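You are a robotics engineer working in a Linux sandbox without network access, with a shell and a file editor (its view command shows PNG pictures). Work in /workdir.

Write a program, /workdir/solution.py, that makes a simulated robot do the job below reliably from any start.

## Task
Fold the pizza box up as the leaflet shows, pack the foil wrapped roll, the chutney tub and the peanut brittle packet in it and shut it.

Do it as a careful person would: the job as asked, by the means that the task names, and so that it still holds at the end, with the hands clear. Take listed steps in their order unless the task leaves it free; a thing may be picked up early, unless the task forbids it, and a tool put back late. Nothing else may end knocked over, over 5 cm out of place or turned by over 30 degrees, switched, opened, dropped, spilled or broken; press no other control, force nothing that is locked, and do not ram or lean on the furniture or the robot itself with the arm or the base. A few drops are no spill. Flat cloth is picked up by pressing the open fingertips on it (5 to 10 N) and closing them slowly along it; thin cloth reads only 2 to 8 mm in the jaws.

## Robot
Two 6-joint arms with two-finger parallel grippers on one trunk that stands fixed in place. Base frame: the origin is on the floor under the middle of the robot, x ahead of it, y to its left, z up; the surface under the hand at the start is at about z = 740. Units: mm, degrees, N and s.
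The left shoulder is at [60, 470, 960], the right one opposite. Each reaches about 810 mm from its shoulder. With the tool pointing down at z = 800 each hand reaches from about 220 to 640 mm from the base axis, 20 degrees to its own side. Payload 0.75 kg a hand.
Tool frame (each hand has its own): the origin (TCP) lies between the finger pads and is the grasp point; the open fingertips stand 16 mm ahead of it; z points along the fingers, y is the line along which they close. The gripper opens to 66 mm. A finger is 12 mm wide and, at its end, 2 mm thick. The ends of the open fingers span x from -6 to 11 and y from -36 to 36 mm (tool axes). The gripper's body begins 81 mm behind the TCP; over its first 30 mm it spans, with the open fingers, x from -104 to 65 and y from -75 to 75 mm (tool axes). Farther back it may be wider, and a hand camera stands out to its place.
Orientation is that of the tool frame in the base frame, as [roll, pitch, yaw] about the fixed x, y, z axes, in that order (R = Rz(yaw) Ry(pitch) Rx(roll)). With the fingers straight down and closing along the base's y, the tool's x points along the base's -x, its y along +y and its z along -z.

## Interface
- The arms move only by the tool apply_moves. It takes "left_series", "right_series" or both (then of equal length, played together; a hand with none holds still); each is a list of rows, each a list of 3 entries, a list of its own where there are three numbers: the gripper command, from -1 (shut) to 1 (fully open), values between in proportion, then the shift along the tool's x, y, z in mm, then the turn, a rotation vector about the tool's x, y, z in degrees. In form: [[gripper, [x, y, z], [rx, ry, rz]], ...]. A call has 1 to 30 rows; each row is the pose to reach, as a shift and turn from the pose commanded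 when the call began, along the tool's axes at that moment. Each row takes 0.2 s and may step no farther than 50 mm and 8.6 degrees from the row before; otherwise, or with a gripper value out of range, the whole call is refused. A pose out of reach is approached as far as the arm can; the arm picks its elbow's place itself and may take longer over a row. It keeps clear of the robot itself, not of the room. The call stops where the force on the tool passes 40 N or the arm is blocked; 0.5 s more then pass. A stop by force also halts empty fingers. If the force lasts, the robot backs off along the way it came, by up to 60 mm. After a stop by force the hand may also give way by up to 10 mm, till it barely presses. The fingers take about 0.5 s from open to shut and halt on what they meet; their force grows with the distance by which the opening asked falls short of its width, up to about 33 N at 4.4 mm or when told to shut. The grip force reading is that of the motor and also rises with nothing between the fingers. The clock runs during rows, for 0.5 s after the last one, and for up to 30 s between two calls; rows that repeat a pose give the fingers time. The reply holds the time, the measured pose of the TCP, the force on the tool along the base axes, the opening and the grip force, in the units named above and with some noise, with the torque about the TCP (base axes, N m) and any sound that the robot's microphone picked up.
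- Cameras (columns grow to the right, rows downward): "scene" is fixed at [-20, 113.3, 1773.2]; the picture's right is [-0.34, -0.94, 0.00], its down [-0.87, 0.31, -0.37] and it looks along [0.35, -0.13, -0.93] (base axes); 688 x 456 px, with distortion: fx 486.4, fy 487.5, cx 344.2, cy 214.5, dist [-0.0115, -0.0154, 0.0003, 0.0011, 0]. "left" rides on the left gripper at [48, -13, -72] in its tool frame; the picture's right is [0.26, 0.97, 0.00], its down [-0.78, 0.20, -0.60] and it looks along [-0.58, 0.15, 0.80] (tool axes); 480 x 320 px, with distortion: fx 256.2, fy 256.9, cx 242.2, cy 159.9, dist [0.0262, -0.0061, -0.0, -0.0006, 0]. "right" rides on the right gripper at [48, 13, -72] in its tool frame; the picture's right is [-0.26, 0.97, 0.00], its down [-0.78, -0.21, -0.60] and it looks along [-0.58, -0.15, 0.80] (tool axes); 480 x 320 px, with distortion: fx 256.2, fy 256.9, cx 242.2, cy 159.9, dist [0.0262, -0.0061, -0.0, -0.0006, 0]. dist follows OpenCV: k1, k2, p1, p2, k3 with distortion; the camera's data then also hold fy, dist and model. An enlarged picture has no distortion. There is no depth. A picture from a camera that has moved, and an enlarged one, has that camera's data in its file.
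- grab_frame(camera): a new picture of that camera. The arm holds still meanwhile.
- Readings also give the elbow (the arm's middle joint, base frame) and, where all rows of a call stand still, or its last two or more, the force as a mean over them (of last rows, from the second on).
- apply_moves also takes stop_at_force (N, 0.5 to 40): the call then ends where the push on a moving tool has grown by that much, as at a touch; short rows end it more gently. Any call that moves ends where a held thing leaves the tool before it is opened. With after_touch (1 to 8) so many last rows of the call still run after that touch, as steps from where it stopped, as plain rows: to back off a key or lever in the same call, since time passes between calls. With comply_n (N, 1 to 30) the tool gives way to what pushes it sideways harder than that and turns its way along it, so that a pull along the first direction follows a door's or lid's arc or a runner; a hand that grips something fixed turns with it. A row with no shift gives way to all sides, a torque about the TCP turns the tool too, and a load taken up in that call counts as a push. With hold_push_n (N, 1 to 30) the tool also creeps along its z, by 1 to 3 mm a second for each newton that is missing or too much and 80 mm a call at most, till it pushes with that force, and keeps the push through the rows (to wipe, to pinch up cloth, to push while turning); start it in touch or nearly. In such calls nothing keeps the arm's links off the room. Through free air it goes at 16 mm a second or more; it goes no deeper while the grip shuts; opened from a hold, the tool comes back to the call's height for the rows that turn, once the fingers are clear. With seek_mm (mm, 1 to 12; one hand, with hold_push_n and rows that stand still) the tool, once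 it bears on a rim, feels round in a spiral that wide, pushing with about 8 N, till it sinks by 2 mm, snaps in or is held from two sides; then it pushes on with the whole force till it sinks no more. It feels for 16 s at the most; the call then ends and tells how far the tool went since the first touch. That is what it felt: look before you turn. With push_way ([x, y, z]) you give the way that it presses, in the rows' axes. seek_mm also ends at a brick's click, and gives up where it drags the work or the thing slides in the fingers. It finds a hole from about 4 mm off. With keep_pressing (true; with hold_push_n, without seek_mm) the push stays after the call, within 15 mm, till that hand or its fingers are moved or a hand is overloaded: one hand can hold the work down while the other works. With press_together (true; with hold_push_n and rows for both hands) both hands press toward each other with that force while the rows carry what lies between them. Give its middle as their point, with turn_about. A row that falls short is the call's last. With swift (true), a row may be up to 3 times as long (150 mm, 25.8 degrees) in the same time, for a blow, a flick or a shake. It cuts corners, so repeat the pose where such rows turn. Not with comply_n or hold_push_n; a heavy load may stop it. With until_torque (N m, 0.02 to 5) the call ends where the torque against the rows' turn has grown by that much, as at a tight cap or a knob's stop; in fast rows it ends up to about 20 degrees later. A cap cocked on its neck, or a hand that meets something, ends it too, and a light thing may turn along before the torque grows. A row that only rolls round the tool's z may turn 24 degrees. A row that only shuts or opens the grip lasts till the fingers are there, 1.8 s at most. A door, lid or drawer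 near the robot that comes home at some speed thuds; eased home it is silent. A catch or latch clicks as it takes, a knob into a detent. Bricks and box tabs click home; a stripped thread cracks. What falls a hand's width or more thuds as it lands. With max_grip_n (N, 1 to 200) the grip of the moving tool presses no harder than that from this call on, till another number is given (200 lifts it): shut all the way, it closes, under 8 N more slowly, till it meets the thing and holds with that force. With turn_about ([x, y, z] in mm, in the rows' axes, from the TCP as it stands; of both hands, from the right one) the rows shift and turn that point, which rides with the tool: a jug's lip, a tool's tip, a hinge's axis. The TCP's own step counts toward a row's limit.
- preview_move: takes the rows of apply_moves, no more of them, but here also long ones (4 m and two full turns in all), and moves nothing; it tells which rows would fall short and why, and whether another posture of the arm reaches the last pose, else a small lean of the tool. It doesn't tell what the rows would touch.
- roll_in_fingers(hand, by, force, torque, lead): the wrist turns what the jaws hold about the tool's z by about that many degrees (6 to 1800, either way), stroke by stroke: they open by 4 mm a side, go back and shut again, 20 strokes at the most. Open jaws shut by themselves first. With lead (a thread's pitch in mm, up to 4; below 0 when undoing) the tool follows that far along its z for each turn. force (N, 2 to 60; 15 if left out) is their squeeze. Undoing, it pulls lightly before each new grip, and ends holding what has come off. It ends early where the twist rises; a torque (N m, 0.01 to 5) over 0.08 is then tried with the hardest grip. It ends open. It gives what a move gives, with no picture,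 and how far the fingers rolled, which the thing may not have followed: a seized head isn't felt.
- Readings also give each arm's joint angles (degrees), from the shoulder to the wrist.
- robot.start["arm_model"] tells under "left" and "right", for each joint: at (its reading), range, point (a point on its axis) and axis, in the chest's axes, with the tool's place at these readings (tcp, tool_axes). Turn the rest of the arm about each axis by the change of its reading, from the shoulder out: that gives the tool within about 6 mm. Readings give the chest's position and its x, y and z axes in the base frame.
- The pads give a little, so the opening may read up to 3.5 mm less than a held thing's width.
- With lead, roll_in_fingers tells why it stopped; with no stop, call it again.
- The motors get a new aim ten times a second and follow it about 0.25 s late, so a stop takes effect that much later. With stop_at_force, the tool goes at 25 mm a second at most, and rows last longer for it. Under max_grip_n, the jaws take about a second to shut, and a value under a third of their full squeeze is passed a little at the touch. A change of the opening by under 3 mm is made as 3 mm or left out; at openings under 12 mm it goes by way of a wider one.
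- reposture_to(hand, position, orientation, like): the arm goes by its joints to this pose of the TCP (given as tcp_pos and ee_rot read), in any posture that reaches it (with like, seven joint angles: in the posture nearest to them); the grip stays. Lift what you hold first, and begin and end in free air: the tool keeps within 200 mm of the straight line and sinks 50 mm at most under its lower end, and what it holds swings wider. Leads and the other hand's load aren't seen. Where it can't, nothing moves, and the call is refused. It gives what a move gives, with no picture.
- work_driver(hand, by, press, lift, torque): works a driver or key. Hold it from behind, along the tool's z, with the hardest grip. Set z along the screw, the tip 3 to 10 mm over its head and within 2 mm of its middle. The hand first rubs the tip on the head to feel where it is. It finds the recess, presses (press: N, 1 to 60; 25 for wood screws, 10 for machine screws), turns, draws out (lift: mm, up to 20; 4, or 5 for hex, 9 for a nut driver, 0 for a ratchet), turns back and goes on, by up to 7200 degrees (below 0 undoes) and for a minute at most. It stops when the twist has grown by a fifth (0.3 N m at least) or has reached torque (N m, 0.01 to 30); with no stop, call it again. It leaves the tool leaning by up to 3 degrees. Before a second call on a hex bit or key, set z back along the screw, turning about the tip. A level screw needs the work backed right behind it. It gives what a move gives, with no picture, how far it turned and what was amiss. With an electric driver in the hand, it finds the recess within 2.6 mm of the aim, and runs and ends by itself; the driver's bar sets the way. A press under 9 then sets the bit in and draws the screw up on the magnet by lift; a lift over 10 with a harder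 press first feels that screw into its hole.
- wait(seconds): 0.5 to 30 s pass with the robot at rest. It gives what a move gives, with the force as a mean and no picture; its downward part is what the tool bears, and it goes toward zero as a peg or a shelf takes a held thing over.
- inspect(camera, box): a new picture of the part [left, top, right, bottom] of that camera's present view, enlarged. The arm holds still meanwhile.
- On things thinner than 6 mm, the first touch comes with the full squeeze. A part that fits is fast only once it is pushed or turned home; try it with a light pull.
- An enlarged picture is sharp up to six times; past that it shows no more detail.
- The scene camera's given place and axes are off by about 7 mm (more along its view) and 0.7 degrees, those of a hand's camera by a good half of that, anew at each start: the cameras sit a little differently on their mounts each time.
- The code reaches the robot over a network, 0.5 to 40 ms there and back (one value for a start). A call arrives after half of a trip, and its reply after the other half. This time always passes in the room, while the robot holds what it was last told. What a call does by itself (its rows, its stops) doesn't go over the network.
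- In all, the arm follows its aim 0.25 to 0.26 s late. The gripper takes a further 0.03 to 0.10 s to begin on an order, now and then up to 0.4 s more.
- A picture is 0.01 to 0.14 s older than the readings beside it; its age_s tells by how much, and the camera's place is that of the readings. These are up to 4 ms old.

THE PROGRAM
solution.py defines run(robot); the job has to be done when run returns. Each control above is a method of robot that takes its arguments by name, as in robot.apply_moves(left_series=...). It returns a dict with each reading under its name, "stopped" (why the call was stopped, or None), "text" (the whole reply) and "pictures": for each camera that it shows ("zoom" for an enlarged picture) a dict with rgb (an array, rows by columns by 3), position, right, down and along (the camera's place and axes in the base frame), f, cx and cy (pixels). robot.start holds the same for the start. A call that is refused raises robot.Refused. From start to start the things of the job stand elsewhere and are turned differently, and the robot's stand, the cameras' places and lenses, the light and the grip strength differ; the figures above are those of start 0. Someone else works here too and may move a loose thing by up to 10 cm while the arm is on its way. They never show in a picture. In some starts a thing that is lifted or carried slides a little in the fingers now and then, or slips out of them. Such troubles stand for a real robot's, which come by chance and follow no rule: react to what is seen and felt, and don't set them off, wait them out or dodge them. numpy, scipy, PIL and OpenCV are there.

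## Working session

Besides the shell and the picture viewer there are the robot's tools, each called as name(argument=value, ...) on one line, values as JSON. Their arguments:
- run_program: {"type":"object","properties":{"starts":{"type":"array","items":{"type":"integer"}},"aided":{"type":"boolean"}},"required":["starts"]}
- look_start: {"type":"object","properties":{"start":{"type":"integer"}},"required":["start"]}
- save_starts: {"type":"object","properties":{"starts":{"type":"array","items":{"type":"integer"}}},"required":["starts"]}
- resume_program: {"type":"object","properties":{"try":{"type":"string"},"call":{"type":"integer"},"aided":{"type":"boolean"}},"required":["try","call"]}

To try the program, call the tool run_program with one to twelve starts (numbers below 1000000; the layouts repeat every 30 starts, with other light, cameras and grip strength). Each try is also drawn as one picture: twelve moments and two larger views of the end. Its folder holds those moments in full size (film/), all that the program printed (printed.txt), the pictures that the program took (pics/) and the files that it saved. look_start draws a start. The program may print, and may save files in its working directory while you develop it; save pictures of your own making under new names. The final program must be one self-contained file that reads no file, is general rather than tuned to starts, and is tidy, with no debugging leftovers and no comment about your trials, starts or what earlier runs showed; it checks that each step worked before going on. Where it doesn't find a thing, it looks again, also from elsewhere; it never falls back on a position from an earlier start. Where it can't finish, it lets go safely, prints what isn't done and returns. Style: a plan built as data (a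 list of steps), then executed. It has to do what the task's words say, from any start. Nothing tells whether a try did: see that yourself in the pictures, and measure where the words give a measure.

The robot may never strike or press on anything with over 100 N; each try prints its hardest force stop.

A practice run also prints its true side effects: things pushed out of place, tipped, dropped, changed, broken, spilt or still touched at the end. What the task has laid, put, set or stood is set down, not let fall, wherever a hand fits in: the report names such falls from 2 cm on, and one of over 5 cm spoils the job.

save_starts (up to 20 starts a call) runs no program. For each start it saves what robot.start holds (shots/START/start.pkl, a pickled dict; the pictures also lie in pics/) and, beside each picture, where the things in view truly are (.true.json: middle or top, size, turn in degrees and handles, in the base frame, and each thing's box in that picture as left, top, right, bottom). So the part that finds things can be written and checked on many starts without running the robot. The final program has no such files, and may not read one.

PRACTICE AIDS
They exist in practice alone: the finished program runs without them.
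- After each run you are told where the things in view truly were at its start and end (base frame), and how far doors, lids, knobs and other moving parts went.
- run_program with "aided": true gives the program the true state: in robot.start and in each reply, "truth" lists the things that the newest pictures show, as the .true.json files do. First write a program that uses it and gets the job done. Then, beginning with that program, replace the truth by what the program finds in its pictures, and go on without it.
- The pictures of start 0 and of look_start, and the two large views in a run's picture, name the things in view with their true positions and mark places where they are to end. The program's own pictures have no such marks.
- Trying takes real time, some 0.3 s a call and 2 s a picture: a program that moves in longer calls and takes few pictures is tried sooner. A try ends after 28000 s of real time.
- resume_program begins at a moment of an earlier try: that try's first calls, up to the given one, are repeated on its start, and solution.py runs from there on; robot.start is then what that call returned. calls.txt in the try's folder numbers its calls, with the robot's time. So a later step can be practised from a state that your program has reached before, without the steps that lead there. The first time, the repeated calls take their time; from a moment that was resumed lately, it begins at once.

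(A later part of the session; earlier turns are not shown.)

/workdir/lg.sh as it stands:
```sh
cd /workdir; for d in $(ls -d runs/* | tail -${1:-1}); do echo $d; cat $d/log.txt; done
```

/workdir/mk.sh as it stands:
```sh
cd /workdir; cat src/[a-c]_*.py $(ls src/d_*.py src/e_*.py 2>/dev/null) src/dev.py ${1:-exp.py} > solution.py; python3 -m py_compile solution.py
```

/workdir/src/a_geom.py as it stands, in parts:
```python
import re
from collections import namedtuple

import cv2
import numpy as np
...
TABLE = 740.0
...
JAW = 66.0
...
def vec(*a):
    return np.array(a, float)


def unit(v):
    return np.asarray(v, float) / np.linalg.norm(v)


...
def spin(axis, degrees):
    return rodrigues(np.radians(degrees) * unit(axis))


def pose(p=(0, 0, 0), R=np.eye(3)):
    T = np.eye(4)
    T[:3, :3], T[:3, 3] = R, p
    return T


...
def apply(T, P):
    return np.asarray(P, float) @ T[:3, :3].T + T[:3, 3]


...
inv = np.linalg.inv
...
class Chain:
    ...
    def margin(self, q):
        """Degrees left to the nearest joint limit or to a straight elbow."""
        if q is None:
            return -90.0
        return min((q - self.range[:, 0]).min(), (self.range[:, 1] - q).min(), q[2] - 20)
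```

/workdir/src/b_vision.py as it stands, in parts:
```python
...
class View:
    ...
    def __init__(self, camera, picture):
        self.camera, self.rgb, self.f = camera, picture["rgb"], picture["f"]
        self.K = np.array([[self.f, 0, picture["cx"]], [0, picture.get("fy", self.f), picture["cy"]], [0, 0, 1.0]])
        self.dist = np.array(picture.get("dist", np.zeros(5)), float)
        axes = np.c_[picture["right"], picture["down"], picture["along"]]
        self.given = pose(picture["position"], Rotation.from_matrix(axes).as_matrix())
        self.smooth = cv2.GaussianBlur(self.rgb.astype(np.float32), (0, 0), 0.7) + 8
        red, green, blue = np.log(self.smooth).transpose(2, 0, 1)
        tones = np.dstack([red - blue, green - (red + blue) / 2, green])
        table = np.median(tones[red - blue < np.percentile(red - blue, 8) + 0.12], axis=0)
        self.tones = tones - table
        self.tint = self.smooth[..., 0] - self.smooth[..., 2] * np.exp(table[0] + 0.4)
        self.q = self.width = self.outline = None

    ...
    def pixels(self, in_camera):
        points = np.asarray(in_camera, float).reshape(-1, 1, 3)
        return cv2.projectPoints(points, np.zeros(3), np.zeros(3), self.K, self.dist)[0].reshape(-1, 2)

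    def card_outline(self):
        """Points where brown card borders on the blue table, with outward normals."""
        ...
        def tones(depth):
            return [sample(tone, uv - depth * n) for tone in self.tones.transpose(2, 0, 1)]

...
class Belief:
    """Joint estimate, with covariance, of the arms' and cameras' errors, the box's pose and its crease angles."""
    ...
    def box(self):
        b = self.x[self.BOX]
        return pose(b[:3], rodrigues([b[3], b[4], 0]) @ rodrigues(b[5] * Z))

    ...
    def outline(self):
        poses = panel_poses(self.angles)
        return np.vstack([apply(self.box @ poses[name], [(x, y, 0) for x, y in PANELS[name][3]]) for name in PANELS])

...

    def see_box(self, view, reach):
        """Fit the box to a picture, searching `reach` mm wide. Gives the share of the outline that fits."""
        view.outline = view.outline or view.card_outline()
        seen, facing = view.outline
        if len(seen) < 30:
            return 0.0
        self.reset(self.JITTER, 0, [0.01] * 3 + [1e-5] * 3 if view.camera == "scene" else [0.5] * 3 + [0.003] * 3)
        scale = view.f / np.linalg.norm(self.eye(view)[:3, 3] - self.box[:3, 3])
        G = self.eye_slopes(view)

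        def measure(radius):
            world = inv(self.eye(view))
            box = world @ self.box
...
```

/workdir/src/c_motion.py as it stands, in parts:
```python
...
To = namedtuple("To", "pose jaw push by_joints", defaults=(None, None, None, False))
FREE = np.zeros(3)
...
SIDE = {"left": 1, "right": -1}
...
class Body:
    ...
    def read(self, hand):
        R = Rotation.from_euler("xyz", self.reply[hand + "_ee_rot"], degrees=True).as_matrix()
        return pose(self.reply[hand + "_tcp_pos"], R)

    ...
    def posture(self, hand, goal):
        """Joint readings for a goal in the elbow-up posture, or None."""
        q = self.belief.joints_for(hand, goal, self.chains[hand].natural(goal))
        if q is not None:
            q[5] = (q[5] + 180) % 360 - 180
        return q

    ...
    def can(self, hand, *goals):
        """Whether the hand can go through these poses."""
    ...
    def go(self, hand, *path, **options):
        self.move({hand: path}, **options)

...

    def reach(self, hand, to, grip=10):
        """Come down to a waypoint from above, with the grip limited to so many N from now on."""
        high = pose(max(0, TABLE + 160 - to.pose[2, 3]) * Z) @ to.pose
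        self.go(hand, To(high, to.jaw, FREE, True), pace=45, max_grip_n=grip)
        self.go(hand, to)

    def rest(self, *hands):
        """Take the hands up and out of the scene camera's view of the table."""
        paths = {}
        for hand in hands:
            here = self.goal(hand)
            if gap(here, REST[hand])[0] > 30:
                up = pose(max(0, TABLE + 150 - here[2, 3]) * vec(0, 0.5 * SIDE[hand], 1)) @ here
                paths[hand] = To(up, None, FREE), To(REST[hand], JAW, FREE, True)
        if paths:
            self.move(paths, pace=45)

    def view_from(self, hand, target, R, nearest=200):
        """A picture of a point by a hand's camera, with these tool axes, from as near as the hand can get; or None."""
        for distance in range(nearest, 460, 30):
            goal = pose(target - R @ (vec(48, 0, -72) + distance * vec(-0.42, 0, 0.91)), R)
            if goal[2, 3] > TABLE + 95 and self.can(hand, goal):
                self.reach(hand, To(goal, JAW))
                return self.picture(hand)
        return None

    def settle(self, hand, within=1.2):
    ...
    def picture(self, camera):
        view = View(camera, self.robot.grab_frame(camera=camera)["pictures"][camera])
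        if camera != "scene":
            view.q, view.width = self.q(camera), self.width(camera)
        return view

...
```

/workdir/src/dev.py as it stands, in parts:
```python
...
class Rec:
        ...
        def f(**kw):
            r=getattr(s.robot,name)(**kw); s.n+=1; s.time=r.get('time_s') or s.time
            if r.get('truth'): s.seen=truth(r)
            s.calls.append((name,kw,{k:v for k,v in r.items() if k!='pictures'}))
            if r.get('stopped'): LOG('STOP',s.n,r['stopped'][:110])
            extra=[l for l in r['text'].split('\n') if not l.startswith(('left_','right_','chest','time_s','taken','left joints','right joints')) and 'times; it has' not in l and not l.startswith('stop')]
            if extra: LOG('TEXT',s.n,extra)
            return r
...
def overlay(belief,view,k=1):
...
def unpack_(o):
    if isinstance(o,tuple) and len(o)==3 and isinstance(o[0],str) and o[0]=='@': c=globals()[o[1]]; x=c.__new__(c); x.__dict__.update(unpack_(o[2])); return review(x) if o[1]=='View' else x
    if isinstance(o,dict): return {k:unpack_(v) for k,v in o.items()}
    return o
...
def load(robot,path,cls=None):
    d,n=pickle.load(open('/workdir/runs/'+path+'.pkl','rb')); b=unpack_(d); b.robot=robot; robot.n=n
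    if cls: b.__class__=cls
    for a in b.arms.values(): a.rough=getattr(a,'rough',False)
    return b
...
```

```bash
cd /workdir && cat src/e_job.py
```

```text
# ---------------------------------------------------------------- the job

TRAY_PLACE, LID_PLACE = -100.0, 45.0      # y of the box while its tray is made, and while its lid is
PARKED = 182.0                            # items beyond this y are out of the way
GENTLE = 5                                # N of grip on the food
SPACES = {ROLL: (0, -40, 0), TUB: (36, 24, 0), PACKET: (-35, 24, 90)}      # x, y and turn in the box
TRAY = {"near side": 89.5, "far side": 89.5, "front": 89.5, "top": 90, "inner": 90,
        "near front ear": 90, "far front ear": 90}
LID_UP = (35, 0), (50, 0), (70, 4), (88, 10)
LID_DOWN = (90, 25, -270), (90, 40, -250), (90, 52, -232), (90, 64, -218)


def footprint(item, where, ends=0.0, sides=0.0):
    length, breadth = item.size[0] / 2 + ends, item.size[1] / 2 + sides
    return apply(where, [(length, breadth, 0), (-length, breadth, 0), (-length, -breadth, 0), (length, -breadth, 0)])


def turned(where, turns):
    return [where @ pose(R=spin(Z, turn)) for turn in turns]


def holds(most_lean):
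    """Tool poses, in an item's frame, with the jaws across it; the plainest first."""
    ways = [(lean, tilt) for lean in (0, 15, -15, 30, -30, 40, -40) for tilt in (0, 12, -12) if abs(lean) <= most_lean]
    for lean, tilt in sorted(ways, key=lambda way: abs(way[0]) + 2 * abs(way[1])):
        R = spin(Y, lean) @ spin(X, tilt) @ DOWN
        yield finger(R, vec(0, 0, 13 + abs(tilt) / 3 + abs(lean) / 20) + 7 * R[:, 2])


class Worker(Folder):
    """The steps. Each makes one attempt, begins and ends with the hands at rest, and tells whether it worked."""

    def __init__(self, robot):
        super().__init__(robot)
        self.line, self.locked, self.held = TRAY_PLACE, False, None

    def angle(self, crease):
        return self.belief.angles[crease]

    def look(self, *guesses, close=None, shift=6):
        """Find the box anew. guesses: what its creases may have come to, the likeliest first.
        close: a hand and the y, in the box, at which its camera is to look too."""
        belief, views = self.belief, []
        belief.loosen(shift, shift / 3)
        if close:
            hand, y = close
            R = belief.box[:3, :3] @ leaning(hand, 10)
            views = [view for view in [self.view_from(hand, apply(belief.box, (0, y, 25)), R, 260)] if view]
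            self.rest(hand)
        before = belief.x, belief.P
        for wide in (False, True):
            scene = self.picture("scene") if wide else self.enlarged(belief.outline(), 15 + shift)
            results = []
            for rank, guess in enumerate(guesses or [{}]):
                belief.x, belief.P = before[0].copy(), before[1].copy()
                for crease, angle in guess.items():
                    belief.expect(crease, *np.r_[angle, 8][:2])
                belief.find_box(scene, range(-45, 46, 3) if wide else range(-shift // 6 * 3, shift // 2 + 1, 3))
                fits = [belief.see_box(view, 10) for view in [scene] + views]
                results.append((np.mean(fits) - 0.01 * rank, fits, belief.x, belief.P))
            _, fits, belief.x, belief.P = max(results, key=lambda result: result[0])
            looked(self, [scene] + views, before, guesses, results)
            if fits[0] > 0.5:
                return
        raise Trouble("the box is not in sight")

    def find_blank(self):
        self.rest(*HANDS)
        self.overview = self.picture("scene")
        self.belief.put(pose((368, TRAY_PLACE, TABLE)))
        if self.belief.find_box(self.overview, range(-180, 180, 3)) < 0.45:
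            return False
        self.leaflet = leaflet_points(self.overview, self.belief.eye(self.overview))
        self.look(shift=12)
        return True

    def calibrate(self, views):
        """Look at the blank with both hands' cameras, which tells the errors of the arms and of all cameras."""
        good = dict.fromkeys(HANDS, 0)
        for hand, y in (("left", 120), ("right", -140)):
            s = SIDE[hand]
            for turn, lean in views:
                R = spin(X, -s * lean) @ spin(Z, -s * turn) @ DOWN
                view = self.view_from(hand, apply(self.belief.box, (0, y, 0)), R)
                if view:
                    self.belief.see_fingers(view, self.read(hand))
                    before = self.belief.x.copy(), self.belief.P.copy()
                    fit = self.belief.see_box(view, 30)
                    calibrated(self, view, before, fit)
                    if fit < 0.6:
                        self.belief.x, self.belief.P = before
                    good[hand] += fit >= 0.6
            self.rest(hand)
        self.look()
        self.leaflet = leaflet_points(self.overview, self.belief.eye(self.overview))
        return min(good.values()) >= len(views) / 2

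    # ------------------------------------------------------------ items

    def survey(self):
        """A fresh picture of the whole table, and the items seen in it."""
        view = self.overview = self.picture("scene")
        found = {item: spot(item, view, self.belief.eye(view)) for item in ITEMS}
        return {item: where for item, where in found.items() if where is not None}

    def locate(self, item):
        """Where an item is, and where the others are; if need be the hand's camera searches the table."""
        found = self.survey()
        if item not in found:
            for x, y in ((400, 130), (400, 330), (270, 250), (530, 230), (280, 40), (520, 20), (400, -90)):
                view = self.view_from("left", vec(x, y, TABLE), spin(X, -10) @ spin(Z, -30) @ DOWN, 320)
                where = view and spot(item, view, self.belief.eye(view))
                if where is not None:
                    found[item] = where
                    break
            self.rest("left")
        if item not in found:
            raise Trouble(f"the {item.name} is not in sight")
        return found.pop(item), found

    def ways_to_take(self, item, where, others, most_lean):
        """Poses of an item, equal by its symmetry, with a hold on it; those with most room for the fingers first."""
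        taken = [np.linspace(a, b, 12) for other, place in others.items()
                 for corners in [footprint(other, place)] for a, b in zip(corners, np.roll(corners, 1, 0))]
        if self.locked:
            taken.append(apply(self.belief.box, np.linspace((-83, 92, 0), (83, 92, 0), 20)))

        def cramped(option):
            fingers = apply(option, [(0, s * (item.size[1] / 2 + 12), 0) for s in SIDES])
            return -min(25, cKDTree(np.vstack(taken)).query(fingers)[0].min()) if taken else 0

        options = sorted(turned(where, range(0, 360, 30 if item is TUB else 180)), key=cramped)
        return ((option, hold) for hold in holds(most_lean) for option in options
                if self.can("left", option @ hold, pose(70 * Z) @ option @ hold))

    def way_to_carry(self, item, where, others, targets, most_lean):
        """A pose of the item, a hold and one of the targets such that the left hand can carry it there; or None."""
        for option, hold in self.ways_to_take(item, where, others, most_lean):
            for target in targets:
                if gap(option, target)[1] < 110 and self.can("left", *[blend(option, target, t) @ hold for t in (0, 0.5, 1)]):
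                    return option, hold, target
        return None

    def look_at(self, item, where, hold):
        """The item's pose as the hand's camera sees it from just above the hold, turned as little as may be."""
        for back, ahead in ((105, 45), (150, 45), (105, 10)):
            goal = where @ hold @ pose((ahead, 0, -back))
            if not self.can("left", goal):
                continue
            self.reach("left", To(goal, JAW), GENTLE)
            view = self.picture("left")
            seen = spot(item, view, self.belief.eye(view), where[2, 3])
            spotted(self, item, view, where, seen)
            if seen is not None:
                options = [pose(seen[:3, 3], where[:3, :3])] if item is TUB else turned(seen, (0, 180))
                return min(options, key=lambda option: gap(option, where)[1])
        raise Trouble(f"the {item.name} is not where it was")

    def carry(self, item, where, hold, target, route):
        """Take an item and set it down at the target. route: the share of the way and the height at each corner."""
        breadth, seen = item.size[1], self.look_at(item, where, hold)
        if gap(seen, where)[0] > 25:
            raise Trouble(f"the {item.name} has been moved")
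        self.go("left", To(seen @ hold @ pose(-30 * Z), min(JAW, breadth + 22)))
        self.settle("left")
        self.go("left", To(seen @ hold), pace=8)
        self.settle("left", 2)
        self.go("left", To(jaw=0), To(), To())
        tips(self, 'left', 'took')
        if not breadth - 9 < self.width("left") < breadth + 4:
            raise Trouble(f"the fingers missed the {item.name}")
        self.held = item, seen @ hold
        path = [To(pose(height * Z) @ blend(seen, target, share) @ hold) for share, height in route]
        self.go("left", *path, To(pose(12 * Z) @ target @ hold), pace=16, carrying=True)
        self.settle("left", 2)
        self.set_down(target @ hold)

    def set_down(self, goal):
        self.go("left", To(pose(-1 * Z) @ goal), To(), pace=4, carrying=True)
        tips(self, 'left', 'down')
        self.go("left", To(jaw=self.held[0].size[1] + 9), To(), To(), To())
        self.held = None
        self.go("left", To(self.goal("left") @ pose(-25 * Z)), pace=10)
        self.go("left", self.raised("left", 0, 0, 50))

    def parking_places(self, item, where):
        """Free places beside the working place, the nearest first."""
        step, view = 4.0, self.overview
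        free = is_table(*view.from_above(self.belief.eye(view), TABLE, step)).astype(np.uint8)
        cv2.fillConvexPoly(free, cells(footprint(item, where, 16, 16), step).round().astype(np.int32), 1)
        found = []
        for room in (30, 18):
            for turn in range(0, 90 if item is TUB else 180, 45):
                lying = pose(R=spin(Z, turn))
                corners = footprint(item, lying, room if item is TUB else 10, room)[:, 1::-1] / step + 25
                stencil = cv2.fillConvexPoly(np.zeros((51, 51), np.uint8), corners.round().astype(np.int32), 1)
                points = places(cv2.erode(free, stencil, borderValue=0), step)
                points = points[(points[:, 1] + footprint(item, lying)[:, 1].min() > PARKED + 6) & (points[:, 0] > 270)
                                & (np.linalg.norm(points - self.chains["left"].points[1][:2], axis=1) < 550)]
                if len(points):
                    costs = np.linalg.norm(points - where[:2, 3], axis=1) + 10 * (30 - room)
                    found.append((costs.min(), *points[costs.argmin()], turn))
        return [place for _, x, y, turn in sorted(found)
                for place in turned(pose((x, y, TABLE)), range(turn, turn + 360, 90 if item is TUB else 180))]

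    def park(self, item, where, others):
        way = self.way_to_carry(item, where, others, self.parking_places(item, where), 40)
        if way is None:
            raise Trouble(f"there is no way to put the {item.name} aside")
        self.carry(item, *way, route=((0, 32), (1, 32)))
        self.rest("left")

    def clear_away(self, item):
        """See to it that an item lies outside the working place."""
        for last in (False, True):
            where, others = self.locate(item)
            corners = footprint(item, where)
            if corners[:, 1].min() > PARKED - 6 * last or corners[:, 0].min() > 545:
                return True
            if not last:
                self.park(item, where, others)
        return False

    def is_packed(self, item, where):
        inside = apply(inv(self.belief.box), footprint(item, where, *[-8 * (item is TUB)] * 2))
        return np.all(inside[:, :2] > (-72, -78)) and np.all(inside[:, :2] < (72, 70))

    def pack(self, item):
        self.place_box("lid")
        where, others = self.locate(item)
        if not self.is_packed(item, where):
            x, y, turn = SPACES[item]
            way = self.way_to_carry(item, where, others, turned(self.belief.box @ pose((x, y, CARD)), (turn, turn + 180)), 15)
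            if way is None:
                self.park(item, where, others)
                return False
            far = np.linalg.norm(where[:2, 3] - way[2][:2, 3])
            low = np.clip((where[1, 3] - self.belief.box[1, 3] - 170) / far, 0, 0.6)
            self.carry(item, *way, route=((0, 32), (low, 32), (low, 66), (1, 66)))
            self.rest("left")
            self.look()
        return self.is_packed(item, self.locate(item)[0])

    # ------------------------------------------------------------ the box

    def place_box(self, work=""):
        """Bring the box to where the hands have room for the work: between the robot's plate and the leaflet."""
        for _ in range(7):
            B, wanted, (least, most) = self.belief.box, 369.0, (363.0, 385.0)
            if work.startswith("far"):
                y = self.line + FOLDS[work].station
                least, most = 320.0, min(most, self.leaflet_foot(y - 110, y + 30) - 160)
                wanted = min(wanted, most - 8)
            turn = np.degrees(self.belief.x[Belief.BOX][5])
            if least <= B[0, 3] <= most and -10 < B[1, 3] - self.line < 20 and abs(turn) < 7:
                return True
            target = pose((wanted, self.line, TABLE))
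            if self.locked:
                self.slide_by_front("left", target)
            else:
                self.drag("right", blend(B, target, min(1, 40 / max(1, abs(turn)))))
            self.rest(*HANDS)
            self.look(shift=30)
        raise Trouble("the box does not slide into place")

    def move_on(self):
        """Slide the box to where the left hand reaches its lid."""
        self.line = LID_PLACE
        return all(self.clear_away(item) for item in ITEMS) and self.place_box()

    def start_edge(self, name):
        edge = EDGES[name]
        for _ in range(5):
            if self.angle(name) >= edge.enough:
                break
            self.place_box(name)
            before = self.angle(name)
            self.lift_edge(name)
            self.look({name: (before + 8, 10)}, close=(edge.hand, self.crease_y(name)))
        return self.angle(name) >= edge.enough

    def crease_y(self, name):
        return PANELS[name][1][1] * 1.08 or EDGES[name].station

    def fold_up(self, name):
        if not self.start_edge(name):
            return False
        fold, before = FOLDS[name], self.angle(name)
        self.place_box(name)
        self.pin("left", *fold.pin)
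        self.look(shift=3)
        self.press_over("right", name)
        self.rest("right")
        self.unpin("left")
        self.rest("left")
        self.look({name: fold.rest}, {name: before}, {name: 45}, close=("right", self.crease_y(name)))
        return self.angle(name) > fold.rest - 9

    def fold_ears(self, end):
        hand, (spot, lean) = ("left", ((0, -28), 20)) if end == "front" else ("right", ((0, 45), 45))
        ears = {s: f"{SIDES[s]} {end} ear" for s in SIDES}
        self.place_box()
        self.pin(OTHER[hand], spot, lean)
        self.look(shift=3)
        for s, ear in ears.items():
            if self.angle(ear) < 70:
                self.fold_ear(hand, s)
        self.rest(hand)
        self.unpin(OTHER[hand])
        self.rest(OTHER[hand])
        sides = {name + " side": (self.angle(name + " side"), 3) for name in SIDES.values()}
        self.look(*[{ears[1]: (far, 2), ears[-1]: (near, 2), **sides} for far in (85, 5) for near in (85, 5)],
                  close=(hand, SIDE[hand] * 105))
        return min(self.angle(ear) for ear in ears.values()) > 70

    def front_up(self):
        self.place_box()
        self.pin("right", (0, -28), 20)
        self.look(shift=3)
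        if self.angle("inner") < 70:
            before = self.angle("inner")
            self.curl_front("left")
            self.look(dict(front=12, top=(2, 2), inner=87), dict(front=(1, 2), inner=before), close=("left", 150), shift=3)
        if self.angle("inner") >= 70:
            before = self.angle("front")
            self.raise_front("left")
            self.look(dict(front=49), dict(front=before), close=("left", 120), shift=3)
        self.unpin("right")
        self.rest("right")
        return self.angle("front") > 38

    def lock_front(self):
        self.look(shift=3)
        self.hold_sides("right")
        self.roll_front("left")
        self.unpin("right")
        self.press_rim("right")
        self.rest("right")
        self.go("left", To(jaw=30), To(push=FREE), To(), self.raised("left", 0, 0, 70))
        self.look({name: (angle, 0.5) for name, angle in TRAY.items()}, dict(front=55, top=40, inner=90),
                  close=("left", 100))
        self.locked = self.angle("front") > 85
        return self.locked

    def back_up(self):
        self.place_box("lid")
        self.pin("left", (0, 10), 20)
        if self.angle("back") < 12:
            self.look(shift=3)
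            self.lift_lid("right")
            self.rest("right")
            self.look(dict(back=18, lid=(-1, 2)), dict(back=(0, 1), lid=(0, 1)), shift=3)
        if self.angle("back") >= 12:
            before = self.angle("back")
            self.push_lid("right", LID_UP)
            self.dwell()
            self.go("right", *[self.on_lid("right", back, 2) for back in (70, 50, 38)], pace=14)
            self.go("right", self.on_lid("right", 38, 2, -350), self.raised("right", 0, -90, 90))
            self.rest("right")
            self.look(dict(back=48, lid=(0, 4)), dict(back=before), shift=3)
        self.unpin("left")
        self.rest("left")
        self.look(shift=3)
        return self.angle("back") > 35

    def shut(self):
        self.place_box("lid")
        self.hold_rim("left")
        self.look(shift=3)
        self.push_lid("right", LID_UP + LID_DOWN)
        self.go("left", To(push=FREE), self.raised("left", 0, 0, 5), pace=8)
        self.go("left", self.raised("left", 0, 70, 10), self.raised("left", 0, 180, 140))
        self.look(dict(back=(90, 1), lid=(62, 4)), shift=4)
        flap = self.angle("flap")
        self.tuck_flap()
        self.rest(*HANDS)
        self.dwell(5)
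        self.look(dict(back=(88, 2), lid=(92, 3), flap=(88, 1)), dict(back=53, lid=57, flap=flap),
                  dict(back=85, lid=75, flap=(90, 3)), close=("left", 40))
        return self.angle("back") > 83 and self.angle("back") + self.angle("lid") > 176

    def withdraw(self):
        """After trouble: put back what is held, let go of the card and clear the hands."""
        if self.held and self.width("left") > self.held[0].size[1] - 10:
            above = pose(66 * Z) @ self.held[1]
            self.go("left", self.raised("left", 0, 0, above[2, 3] - self.goal("left")[2, 3]), To(above),
                    To(pose(10 * Z) @ self.held[1]), pace=16)
            self.set_down(self.held[1])
        self.held = None
        for hand in HANDS[::-1]:
            if self.goal(hand)[2, 3] < TABLE + 150:
                self.go(hand, To(jaw=min(JAW, self.width(hand) + 12), push=FREE), To(), To(self.goal(hand) @ pose(-70 * Z)),
                        pace=14)
            self.rest(hand)


Step = namedtuple("Step", "what do arguments tries")
PLAN = [
    Step("find the blank", Worker.find_blank, (), 3),
    Step("check the arms against the cameras", Worker.calibrate, ([(60, 0), (90, 25), (0, 10), (150, 20)],), 3),
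    *[Step(f"put the {item.name} out of the way", Worker.clear_away, (item,), 5) for item in ITEMS],
    Step("slide the blank into place", Worker.place_box, (), 2),
    Step("check the arms at the working place", Worker.calibrate, ([(90, 35), (0, 25)],), 3),
    Step("loosen the inner wall", Worker.start_edge, ("inner",), 3),
    Step("fold the near side up", Worker.fold_up, ("near side",), 4),
    Step("fold the far side up", Worker.fold_up, ("far side",), 4),
    Step("turn the back ears in", Worker.fold_ears, ("back",), 3),
    Step("turn the front ears in", Worker.fold_ears, ("front",), 3),
    Step("fold the front wall up", Worker.front_up, (), 3),
    Step("fold the inner wall down into its slots", Worker.lock_front, (), 4),
    Step("slide the box on", Worker.move_on, (), 5),
    Step("fold the near wing in", Worker.fold_up, ("near wing",), 4),
    Step("fold the far wing in", Worker.fold_up, ("far wing",), 4),
    Step("fold the flap in", Worker.fold_up, ("flap",), 4),
    Step("fold the back wall up", Worker.back_up, (), 3),
    *[Step(f"pack the {item.name}", Worker.pack, (item,), 6) for item in ITEMS],
    Step("shut the lid", Worker.shut, (), 4),
]


def attempt(worker, step):
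    """Make a step's attempts; gives None if one worked, else what went wrong last."""
    for _ in range(step.tries):
        begin(worker, step)
        try:
            if step.do(worker, *step.arguments):
                return None
            trouble = "it did not come out right"
        except Trouble as error:
            trouble = str(error)
            troubled(worker, error)
            try:
                worker.withdraw()
                worker.look(shift=30)
            except Trouble as error:
                trouble += f"; then {error}"
                troubled(worker, error)
    return trouble


def run(robot):
    worker = Worker(robot)
    for i, step in enumerate(PLAN):
        trouble = attempt(worker, step)
        if trouble:
            print(f"Could not {step.what}: {trouble}.")
            print("Not done:", "; ".join(left.what for left in PLAN[i:]))
            return
    print("The box is folded, packed and shut.")
```

```bash
cd /workdir && sh lg.sh 1 | cut -c1-200; cat lib.py; cat mont.py; ls runs/064_start21
```

```text
runs/064_start21
== 0.1 find the blank (call 2, 2s)
5 look 92 467,-208,-31 e12,3,-1
== 1.1 check the arms against the cameras (call 5, 5s)
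TROUBLE 5 the left hand cannot reach [528.  20. 900.]
6 look 91 465,-207,-31 e10,4,-1
== 1.2 check the arms against the cameras (call 6, 5s)
9 cal l 1.00 -56,233,103 d [ 7.2 11.7 -1.2]
13 cal r 0.99 0,-179,93 d [ 3.4  1.2 -2.1]
16 cal r 0.75 52,-222,87 d [1.4 1.2 0.9]
19 cal r 0.94 -26,-175,94 d [ 0.3  0.1 -0.3]
23 cal r 0.00 54,-166,82 d [0. 0. 0.]
26 look 92 450,-215,-30 e-5,-4,-0
== 1.3 check the arms against the cameras (call 26, 50s)
enough
END sim 49.6 real 25 cpu 2
import glob
exec(''.join(open(f).read() for f in sorted(glob.glob('/workdir/src/[a-e]_*.py'))+['/workdir/src/dev.py']))
import json
def things(path):
    t=json.load(open(path)); t=t['things'] if isinstance(t,dict) else t
    return {o['name']:o for o in t}
import sys,glob,cv2,numpy as np
# usage: mont.py run cols width idx...
run=glob.glob(f'/workdir/runs/{sys.argv[1]}*')[0]; cols=int(sys.argv[2]); W=int(sys.argv[3])
fs=sorted(glob.glob(run+'/pics/*.png'))
sel=sys.argv[4:]
if sel and sel[0] in('zoom','left','right','scene'):
    fs=[f for f in fs if f.endswith(sel[0]+'.png')]
    if len(sel)>1: fs=fs[slice(*[int(x) if x else None for x in sel[1].split(':')])]
elif sel: fs=[f for i in sel for f in fs if int(f.split('/')[-1].split('_')[0])==int(i)]
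H=W*2//3; ims=[]
for f in fs:
    im=cv2.imread(f); k=min(W/im.shape[1],H/im.shape[0]); im=cv2.resize(im,None,fx=k,fy=k,interpolation=cv2.INTER_AREA if k<1 else cv2.INTER_CUBIC)
    o=np.zeros((H,W,3),np.uint8); o[:im.shape[0],:im.shape[1]]=im[:H,:W]
    o=(255*(o/255)**0.75).astype(np.uint8)
    cv2.putText(o,f.split('/')[-1][:-4],(3,14),0,0.45,(0,255,255),1); ims.append(o)
while len(ims)%cols: ims.append(np.zeros((H,W,3),np.uint8))
cv2.imwrite('/workdir/tmp/a.png',np.vstack([np.hstack(ims[i:i+cols]) for i in range(0,len(ims),cols)]))
print(len(fs))
cal13.pkl
cal16.pkl
cal19.pkl
cal23.pkl
cal9.pkl
calls.pkl
calls.txt
film
film.png
log.txt
look26.pkl
look5.pkl
look6.pkl
pics
printed.txt
s0.pkl
s1.pkl
s1_2.pkl
s1_3.pkl
solution.py
```

```bash
cd /workdir && cat > ov.py <<'EOF'
# usage: ov.py RUN name...  -> tmp/a.png with overlays (after-state) and outline points
import sys
from lib import *
run=glob.glob(f'/workdir/runs/{sys.argv[1]}*')[0]; ims=[]
W=int(os.environ.get('W',600)); H=W*2//3
for name in sys.argv[2:]:
    d=unpack_(pickle.load(open(f'{run}/{name}.pkl','rb')))
    b=Belief(d['chains']); b.x,b.P=d['after']
    for v in d['views'].values():
        k=2
        im=overlay(b,v,k)
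        im=(255*(im/255)**0.8).astype(np.uint8)
        xy,n=v.card_outline()
        if len(xy):
            for u in v.pixels(np.c_[xy/v.f,np.ones(len(xy))]): cv2.circle(im,tuple(((u+.5)*k-.5).round().astype(int).tolist()),1,(0,0,255),-1)
        s=min(W/im.shape[1],H/im.shape[0]); im=cv2.resize(im,None,fx=s,fy=s,interpolation=cv2.INTER_AREA)
        o=np.zeros((H,W,3),np.uint8); o[:im.shape[0],:im.shape[1]]=im[:H,:W]; cv2.putText(o,name+' '+v.camera,(3,14),0,0.45,(0,255,255),1); ims.append(o)
cols=min(len(ims),int(os.environ.get('C',2)))
while len(ims)%cols: ims.append(np.zeros((H,W,3),np.uint8))
cv2.imwrite('/workdir/tmp/a.png',np.vstack([np.hstack(ims[i:i+cols]) for i in range(0,len(ims),cols)]))
EOF
python3 ov.py 064 cal9 cal13 cal16 cal23
```

```text
(no output)
```

View /workdir/tmp/a.png

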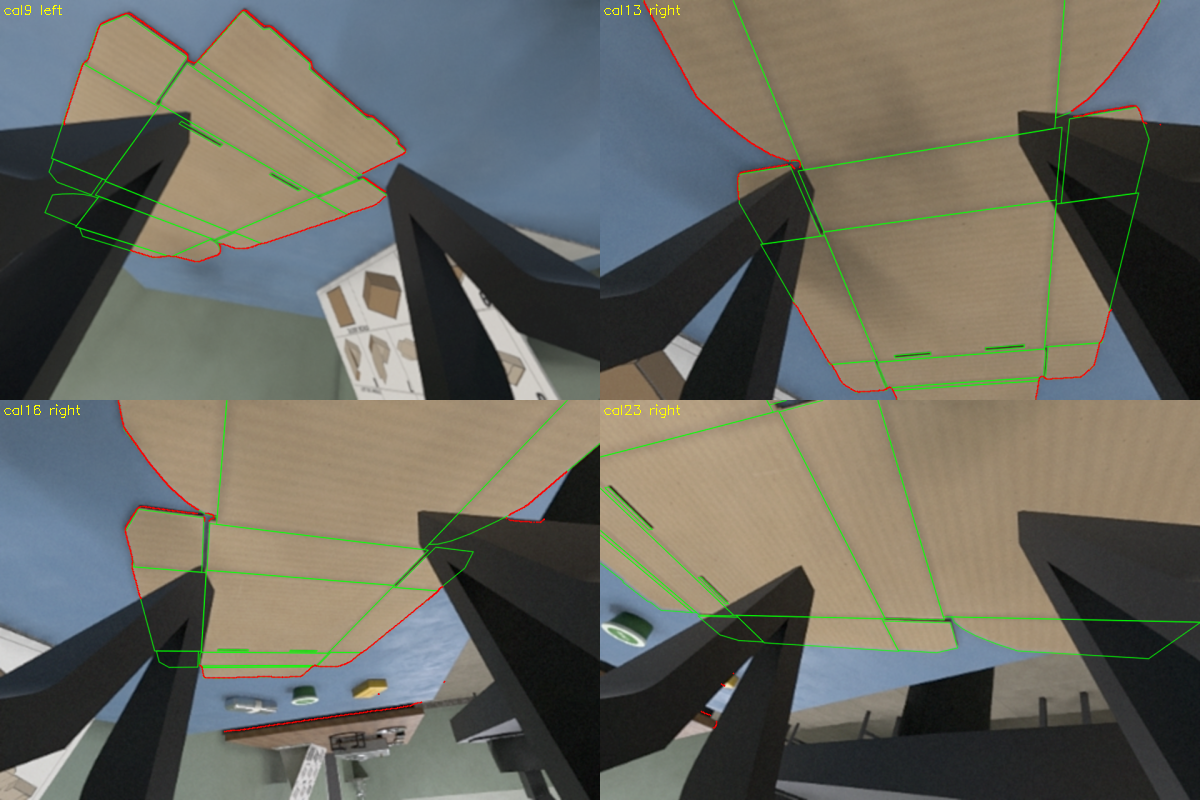

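```bash
cd /workdir && cat > ed.py <<'EOF'
def sub(f, a, b, n=1):
    p='/workdir/src/'+f if not f.startswith('/') else f
    s=open(p).read()
    assert s.count(a)>=1, ('missing', f, a[:60])
    assert n==0 or s.count(a)==n, ('count', s.count(a), f, a[:60])
    open(p,'w').write(s.replace(a,b))
A,B,C,D,E='a_geom.py','b_vision.py','c_motion.py','d_fold.py','e_job.py'
EOF
cat > sl.sh <<'EOF'
cd /workdir; for d in $(ls -d runs/* | tail -${1:-1}); do echo $d; grep -E "^== [0-9]+\.[2-9]|TROUBLE|FAILED|DONE|enough|END|Error|File|CLEAR.* -?[0-9] at" $d/log.txt | cut -c1-170; done
EOF
python3 - <<'EOF'
from ed import *
sub(B,"""        table = np.median(tones[red - blue < np.percentile(red - blue, 8) + 0.12], axis=0)
""","""        lit = tones[green > np.percentile(green, 80) - 0.7]
        table = np.median(lit[lit[:, 0] < np.percentile(lit[:, 0], 3) + 0.15], axis=0)
""")
sub(B,"""        view.outline = view.outline or view.card_outline()
        seen, facing = view.outline
""","""        view.outline = view.outline or self.near_box(view, *view.card_outline())
        seen, facing = view.outline
""")
sub(B,"""    def see_box(self, view, reach):
""","""    def near_box(self, view, seen, facing):
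        \"\"\"Those edge points whose rays pass near the box.\"\"\"
        eye, corners = inv(self.box) @ self.eye(view), apply(inv(self.box), self.outline())
        rays = np.c_[seen / view.f, np.ones(len(seen))] @ eye[:3, :3].T
        near = np.zeros(len(seen), bool)
        for height in np.linspace(0, corners[:, 2].max(), 4):
            P = eye[:3, 3] + rays * (height - eye[2, 3]) / np.minimum(rays[:, 2:], -1e-3)
            near |= np.all((P > corners.min(0) - 50) & (P < corners.max(0) + 50), axis=1)
        return seen[near], facing[near]

    def see_box(self, view, reach):
""")
sub(C,"""    def reach(self, hand, to, grip=10):
        \"\"\"Come down to a waypoint from above, with the grip limited to so many N from now on.\"\"\"
        high = pose(max(0, TABLE + 160 - to.pose[2, 3]) * Z) @ to.pose
        self.go(hand, To(high, to.jaw, FREE, True), pace=45, max_grip_n=grip)
""","""    def above(self, hand, goal):
        \"\"\"A pose high over this one, drawn in toward the shoulder as far as need be.\"\"\"
        high = pose(max(0, TABLE + 160 - goal[2, 3]) * Z) @ goal
        inward = unit((self.chains[hand].points[1] - goal[:3, 3]) * (1, 1, 0))
        options = (pose(shift * inward) @ high for shift in range(0, 100, 10))
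        return next((T for T in options if self.chains[hand].margin(self.posture(hand, T)) > 4), high)

    def reach(self, hand, to, grip=10):
        \"\"\"Come down to a waypoint from above, with the grip limited to so many N from now on.\"\"\"
        self.go(hand, To(self.above(hand, to.pose), to.jaw, FREE, True), pace=45, max_grip_n=grip)
""")
sub(C,"""                up = pose(max(0, TABLE + 150 - here[2, 3]) * vec(0, 0.5 * SIDE[hand], 1)) @ here
                paths""","""                up = self.above(hand, pose(max(0, TABLE + 150 - here[2, 3]) * SIDE[hand] * Y / 2) @ here)
                paths""")
sub(C,"""        \"\"\"A picture of a point by a hand's camera, with these tool axes, from as near as the hand can get; or None.\"\"\"
        for distance in range(nearest, 460, 30):
            goal = pose(target - R @ (vec(48, 0, -72) + distance * vec(-0.42, 0, 0.91)), R)
            if goal[2, 3] > TABLE + 95 and self.can(hand, goal):
                self.reach(hand, To(goal, JAW))
                return self.picture(hand)
        return None
""","""        \"\"\"A picture of a point by a hand's camera, with about these tool axes, from as near as may be; or None.\"\"\"
        back = np.cross(target - self.chains[hand].points[1], Z)
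        for lean, distance in product((0, 12, 24, 36), range(nearest, 400, 30)):
            axes = spin(back, lean) @ R
            goal = pose(target - axes @ (vec(48, 0, -72) + distance * vec(-0.42, 0, 0.91)), axes)
            if goal[2, 3] > TABLE + 95 and self.can(hand, goal):
                self.reach(hand, To(goal, JAW))
                return self.picture(hand)
        return None
""")
sub(A,"from collections import namedtuple\n","from collections import namedtuple\nfrom itertools import product\n")
sub(E,"return min(good.values()) >= len(views) / 2","return min(good.values()) >= 2")
sub(E,"([(60, 0), (90, 25), (0, 10), (150, 20)],)","([(60, 0), (90, 25), (0, 10)],)")
sub(E,"([(90, 35), (0, 25)],)","([(90, 35), (140, 10), (0, 25)],)")
EOF
python3 - <<'EOF'
from lib import *
print(spin(np.cross(X,Z),20)@-Z)
for n in (9,13,16,19,23):
    d=unpack_(pickle.load(open(f'runs/064_start21/cal{n}.pkl','rb')))
    b=Belief(d['chains']); b.x,b.P=d['before']; print(n,b.see_box(d['views'][0],30))
EOF
sh mk.sh
```

```text
[ 0.3  0.  -0.9]
9 0.9956284153005465
13 0.9920364050056882
16 0.9499304589707928
19 0.935546875
23 0.9949238578680203
```

run_program(starts=[21], aided=true)

```text
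start 21: the program ran to its end; ended at 45 s after 31 calls; force stops 0; side effects: none; picture: runs/065_start21/film.png
truly, at the start (base frame, mm): pizza box middle [455.0, -211.0, 741.0], turned 150.0 degrees; foil wrapped roll middle [615.0, 104.0, 752.0], turned -63.0 degrees; pizza box inside top [454.0, -213.0, 743.0], turned 150.0 degrees; chutney tub middle [504.0, 83.0, 752.0], turned 119.0 degrees; peanut brittle packet middle [387.0, 126.0, 749.0], turned -120.0 degrees; pizza box right back ear middle [306.0, -254.0, 741.0], turned to 0.0 degrees (shut 90.0, open 0.0); pizza box right side middle [362.0, -157.0, 741.0], turned to -0.0 degrees (shut 90.0, open 0.0); pizza box back wall middle [398.0, -308.0, 741.0], turned to -0.0 degrees (shut 90.0, open 0.0); pizza box right lid wing middle [259.0, -355.0, 741.0], turned to 0.0 degrees (shut 90.0, open 0.0); pizza box right front ear middle [419.0, -60.0, 741.0], turned to -0.0 degrees (shut 90.0, open 0.0); pizza box lid middle [344.0, -401.0, 741.0], turned to 0.0 degrees (shut 90.0, open 0.0); pizza box front wall middle [511.0, -114.0, 741.0], turned to -0.0 degrees (shut 90.0, open 0.0); pizza box left back ear middle [491.0, -362.0, 741.0], turned to 0.0 degrees (shut 90.0, open 0.0); pizza box left side middle [547.0, -265.0, 741.0], turned to -0.0 degrees (shut 90.0, open 0.0); pizza box wall top middle [526.0, -89.0, 741.0], turned to -0.0 degrees (shut 90.0, open 0.0); pizza box left lid wing middle [426.0, -453.0, 741.0], turned to 0.0 degrees (shut 90.0, open 0.0)
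truly, at the end (base frame, mm): pizza box middle [455.0, -211.0, 741.0], turned 150.0 degrees; foil wrapped roll middle [615.0, 104.0, 752.0], turned -63.0 degrees; pizza box inside top [454.0, -213.0, 743.0], turned 150.0 degrees; chutney tub middle [504.0, 83.0, 752.0], turned 119.0 degrees; peanut brittle packet middle [387.0, 126.0, 749.0], turned -120.0 degrees; pizza box lid flap middle [293.0, -489.0, 741.0], turned to 0.0 degrees (shut 90.0, open 0.0); pizza box lid middle [344.0, -401.0, 741.0], turned to 0.0 degrees (shut 90.0, open 0.0); pizza box left lid wing middle [426.0, -453.0, 741.0], turned to 0.0 degrees (shut 90.0, open 0.0); pizza box right lid wing middle [259.0, -355.0, 741.0], turned to 0.0 degrees (shut 90.0, open 0.0); pizza box back wall middle [398.0, -308.0, 741.0], turned to -0.0 degrees (shut 90.0, open 0.0); pizza box left back ear middle [491.0, -362.0, 741.0], turned to 0.0 degrees (shut 90.0, open 0.0); pizza box right back ear middle [306.0, -254.0, 741.0], turned to 0.0 degrees (shut 90.0, open 0.0)
truly, parts that move: pizza box right back ear turns from 90 (shut) to 0 (open) degrees: 0 at the start, 0 to 0 on the way, 0 at the end; pizza box right side turns from 90 (shut) to 0 (open) degrees: -0 at the start, -0 to -0 on the way, -0 at the end; pizza box back wall turns from 90 (shut) to 0 (open) degrees: -0 at the start, -0 to -0 on the way, -0 at the end; pizza box right lid wing turns from 90 (shut) to 0 (open) degrees: 0 at the start, 0 to 0 on the way, 0 at the end; pizza box right front ear turns from 90 (shut) to 0 (open) degrees: -0 at the start, -0 to -0 on the way, -0 at the end; pizza box lid turns from 90 (shut) to 0 (open) degrees: 0 at the start, 0 to 0 on the way, 0 at the end; pizza box front wall turns from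 90 (shut) to 0 (open) degrees: -0 at the start, -0 to -0 on the way, -0 at the end; pizza box left back ear turns from 90 (shut) to 0 (open) degrees: 0 at the start, 0 to 0 on the way, 0 at the end
```

```bash
sh /workdir/lg.sh | cut -c1-200
```

```text
runs/065_start21
== 0.1 find the blank (call 2, 2s)
5 look 93 467,-208,-31 e12,3,-1
== 1.1 check the arms against the cameras (call 5, 5s)
8 cal l 1.00 -110,186,174 d [ 7.2 11.2 -5.4]
11 cal l 1.00 -60,226,107 d [1.9 0.5 3.1]
14 cal l 0.96 -77,121,106 d [-0.6  0.2 -0.4]
18 cal r 0.99 3,-181,94 d [ 3.8  0.3 -2.1]
21 cal r 0.95 50,-225,88 d [1.4 1.2 1. ]
24 cal r 0.92 -26,-174,90 d [ 0.3  0.1 -0.2]
26 look 93 450,-214,-30 e-5,-3,-0
== 2.1 put the foil wrapped roll out of the way (call 26, 44s)
== 3.1 put the chutney tub out of the way (call 27, 44s)
TROUBLE 28 the chutney tub is not where it was
29 look 92 450,-214,-30 e-5,-3,-0
== 3.2 put the chutney tub out of the way (call 29, 44s)
TROUBLE 30 the chutney tub is not where it was
31 look 92 450,-214,-30 e-5,-3,-0
== 3.3 put the chutney tub out of the way (call 31, 44s)
enough
END sim 44.0 real 28 cpu 3
```

```bash
cd /workdir && python3 - <<'EOF'
from ed import *
sub(C,"""    def above(self, hand, goal):
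        \"\"\"A pose high over this one, drawn in toward the shoulder as far as need be.\"\"\"
        high = pose(max(0, TABLE + 160 - goal[2, 3]) * Z) @ goal
        inward = unit((self.chains[hand].points[1] - goal[:3, 3]) * (1, 1, 0))
        options = (pose(shift * inward) @ high for shift in range(0, 100, 10))
        return next((T for T in options if self.chains[hand].margin(self.posture(hand, T)) > 4), high)
""","""    def drawn_in(self, hand, goal):
        \"\"\"A pose shifted toward the shoulder as far as it takes to reach it.\"\"\"
        inward = unit((self.chains[hand].points[1] - goal[:3, 3]) * (1, 1, 0))
        options = (pose(shift * inward) @ goal for shift in range(0, 100, 10))
        return next((T for T in options if self.chains[hand].margin(self.posture(hand, T)) > 4), goal)

    def above(self, hand, goal):
        return self.drawn_in(hand, pose(max(0, TABLE + 160 - goal[2, 3]) * Z) @ goal)
""")
sub(E,"""            goal = where @ hold @ pose((ahead, 0, -back))
""","""            goal = self.drawn_in("left", where @ hold @ pose((ahead, 0, -back)))
""")
EOF
sh mk.sh
```

```text
(no output)
```

run_program(starts=[21], aided=true)

```text
start 21: the program ran to its end; ended at 427 s after 208 calls; force stops 0; side effects: none; picture: runs/066_start21/film.png
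truly, at the start (base frame, mm): pizza box middle [455.0, -211.0, 741.0], turned 150.0 degrees; foil wrapped roll middle [615.0, 104.0, 752.0], turned -63.0 degrees; pizza box inside top [454.0, -213.0, 743.0], turned 150.0 degrees; chutney tub middle [504.0, 83.0, 752.0], turned 119.0 degrees; peanut brittle packet middle [387.0, 126.0, 749.0], turned -120.0 degrees; pizza box right back ear middle [306.0, -254.0, 741.0], turned to 0.0 degrees (shut 90.0, open 0.0); pizza box right side middle [362.0, -157.0, 741.0], turned to -0.0 degrees (shut 90.0, open 0.0); pizza box back wall middle [398.0, -308.0, 741.0], turned to -0.0 degrees (shut 90.0, open 0.0); pizza box right lid wing middle [259.0, -355.0, 741.0], turned to 0.0 degrees (shut 90.0, open 0.0); pizza box right front ear middle [419.0, -60.0, 741.0], turned to -0.0 degrees (shut 90.0, open 0.0); pizza box lid middle [344.0, -401.0, 741.0], turned to 0.0 degrees (shut 90.0, open 0.0); pizza box front wall middle [511.0, -114.0, 741.0], turned to -0.0 degrees (shut 90.0, open 0.0); pizza box left back ear middle [491.0, -362.0, 741.0], turned to 0.0 degrees (shut 90.0, open 0.0); pizza box left side middle [547.0, -265.0, 741.0], turned to -0.0 degrees (shut 90.0, open 0.0); pizza box wall top middle [526.0, -89.0, 741.0], turned to -0.0 degrees (shut 90.0, open 0.0); pizza box left lid wing middle [426.0, -453.0, 741.0], turned to 0.0 degrees (shut 90.0, open 0.0)
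truly, at the end (base frame, mm): pizza box middle [377.0, -92.0, 741.0], turned 167.0 degrees; foil wrapped roll middle [615.0, 104.0, 752.0], turned -63.0 degrees; pizza box inside top [376.0, -94.0, 743.0], turned 167.0 degrees; chutney tub middle [503.0, 217.0, 752.0], turned 13.0 degrees; peanut brittle packet middle [384.0, 216.0, 749.0], turned -180.0 degrees; pizza box lid flap middle [306.0, -406.0, 741.0], turned to 0.0 degrees (shut 90.0, open 0.0); pizza box lid middle [329.0, -306.0, 741.0], turned to -0.0 degrees (shut 90.0, open 0.0); pizza box left lid wing middle [422.0, -331.0, 742.0], turned to 0.0 degrees (shut 90.0, open 0.0); pizza box right lid wing middle [233.0, -288.0, 742.0], turned to 0.0 degrees (shut 90.0, open 0.0); pizza box back wall middle [352.0, -202.0, 741.0], turned to 0.0 degrees (shut 90.0, open 0.0)
truly, parts that move: pizza box right back ear turns from 90 (shut) to 0 (open) degrees: 0 at the start, 0 to 0.1 on the way, 0.1 at the end; pizza box right side turns from 90 (shut) to 0 (open) degrees: -0 at the start, -0 to -0 on the way, 0 at the end; pizza box back wall turns from 90 (shut) to 0 (open) degrees: -0 at the start, -0 to -0 on the way, 0 at the end; pizza box right lid wing turns from 90 (shut) to 0 (open) degrees: 0 at the start, 0 to 0 on the way, 0 at the end; pizza box right front ear turns from 90 (shut) to 0 (open) degrees: -0 at the start, -0 to -0 on the way, 0 at the end; pizza box lid turns from 90 (shut) to 0 (open) degrees: 0 at the start, 0 to 0 on the way, -0 at the end; pizza box front wall turns from 90 (shut) to 0 (open) degrees: -0 at the start, -0 to -0 on the way, 0 at the end; pizza box left back ear turns from 90 (shut) to 0 (open) degrees: 0 at the start, 0 to 0.1 on the way, 0.1 at the end
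FAILED slide the blank into place
```

```bash
sh /workdir/lg.sh | cut -c1-200 | tail -n +12
```

```text
== 2.1 put the foil wrapped roll out of the way (call 26, 45s)
== 3.1 put the chutney tub out of the way (call 27, 45s)
32 spot c 501,79 d-1,0,2 true 504,83,752
40 took l -124,262,7 -91,297,7 e -2,1,1 w 47.9 5.5 | 455,-211,741 -30 t0 
43 down l -184,416,7 -160,374,7 e 3,-1,2 w 47.9 5.5 | 
== 4.1 put the peanut brittle packet out of the way (call 48, 78s)
52 spot p 385,122 d-1,1,-0 true 387,126,749
58 took l -248,259,5 -208,260,5 e 0,2,-1 w 39.9 3.0 | 
61 down l -283,351,5 -263,317,5 e 0,0,0 w 39.9 3.4 | 
== 5.1 slide the blank into place (call 66, 106s)
70 pin r 32,-3,2 -35,-3,2 e -2,-3,-4 w 66.1 0.0 | 
71 dragged r -102,69,2 -158,35,3 e -3,-6,-4 w 65.7 0.1 | 416,-137,741 -21 t0 
76 look 96 412,-139,-22 e-4,-2,-1
80 pin r 29,-4,2 -37,-4,2 e -4,-4,-4 w 65.7 0.0 | 
81 dragged r -24,28,2 -85,4,2 e 0,-5,-4 w 65.7 0.0 | 392,-102,741 -16 t0 
86 look 96 388,-104,-17 e-4,-3,-1
90 pin r 31,-4,2 -35,-4,2 e -2,-4,-4 w 66.1 0.0 | 392,-101,741 -16 t0 
91 dragged r 12,3,2 -51,-16,3 e 0,-5,-4 w 66.1 0.0 | 382,-93,742 -15 t0 
96 look 98 378,-96,-15 e-4,-3,-0
100 pin r 31,-2,2 -35,-3,2 e -2,-2,-4 w 66.1 0.1 | 382,-93,741 -15 t0 
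101 dragged r 25,-2,2 -39,-19,3 e 0,-4,-4 w 66.1 0.1 | 379,-93,741 -14 t0 
106 look 98 375,-96,-15 e-4,-3,-1
110 pin r 29,-3,2 -37,-3,2 e -4,-3,-4 w 66.1 0.1 | 
111 dragged r 28,-2,2 -36,-19,3 e 1,-5,-3 w 66.1 0.1 | 379,-92,741 -14 t0 
116 look 98 375,-95,-14 e-4,-3,-0
120 pin r 31,-2,2 -35,-3,2 e -2,-2,-4 w 66.1 0.0 | 
121 dragged r 28,-3,2 -36,-20,3 e 1,-5,-3 w 66.1 0.1 | 378,-93,741 -14 t0 
126 look 99 374,-96,-14 e-4,-3,-0
130 pin r 30,-2,2 -36,-3,2 e -3,-2,-4 w 66.1 0.0 | 
131 dragged r 27,-1,2 -37,-18,2 e -1,-4,-4 w 66.1 0.1 | 
136 look 98 374,-95,-14 e-4,-2,-0
TROUBLE 136 the box does not slide into place
137 look 99 374,-96,-14 e-4,-3,-0
== 5.2 slide the blank into place (call 137, 268s)
141 pin r 32,0,2 -34,-1,2 e -1,-1,-4 w 65.7 0.0 | 
142 dragged r 29,-1,2 -35,-17,2 e 1,-4,-4 w 66.1 0.0 | 377,-94,741 -14 t0 
147 look 98 372,-96,-14 e-4,-2,0
151 pin r 33,-2,2 -33,-2,2 e 0,-2,-4 w 66.1 0.2 | 376,-94,741 -14 t0 
152 dragged r 28,0,2 -36,-16,3 e -1,-4,-4 w 66.1 0.1 | 376,-94,741 -13 t0 
157 look 98 372,-96,-14 e-4,-2,-1
161 pin r 30,-3,2 -36,-4,2 e -3,-3,-4 w 66.1 0.0 | 
162 dragged r 30,-1,2 -34,-16,2 e 0,-5,-4 w 66.1 0.1 | 377,-92,741 -13 t0 
167 look 97 373,-95,-14 e-4,-3,-1
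171 pin r 30,-4,2 -36,-4,2 e -3,-4,-4 w 66.1 0.0 | 
172 dragged r 30,-1,2 -34,-17,2 e 1,-3,-4 w 66.1 0.1 | 378,-91,741 -13 t0 
177 look 97 374,-94,-14 e-4,-3,-1
181 pin r 32,-2,2 -34,-2,2 e -1,-2,-4 w 66.1 0.0 | 
182 dragged r 29,-3,2 -35,-18,3 e 0,-4,-4 w 66.1 0.0 | 377,-92,741 -13 t0 
187 look 97 373,-95,-13 e-4,-3,-0
191 pin r 31,-3,2 -36,-3,2 e -3,-3,-4 w 66.1 0.1 | 
192 dragged r 29,-2,2 -35,-18,3 e -1,-4,-4 w 66.1 0.0 | 
197 look 97 373,-95,-13 e-4,-3,-0
201 pin r 31,-1,2 -35,-2,2 e -2,-2,-4 w 66.1 0.1 | 
202 dragged r 30,-2,2 -34,-17,2 e 0,-3,-4 w 66.1 0.1 | 
207 look 96 372,-95,-13 e-5,-3,0
TROUBLE 207 the box does not slide into place
208 look 96 372,-95,-13 e-5,-3,0
FAILED slide the blank into place the box does not slide into place
END sim 426.8 real 225 cpu 9
```

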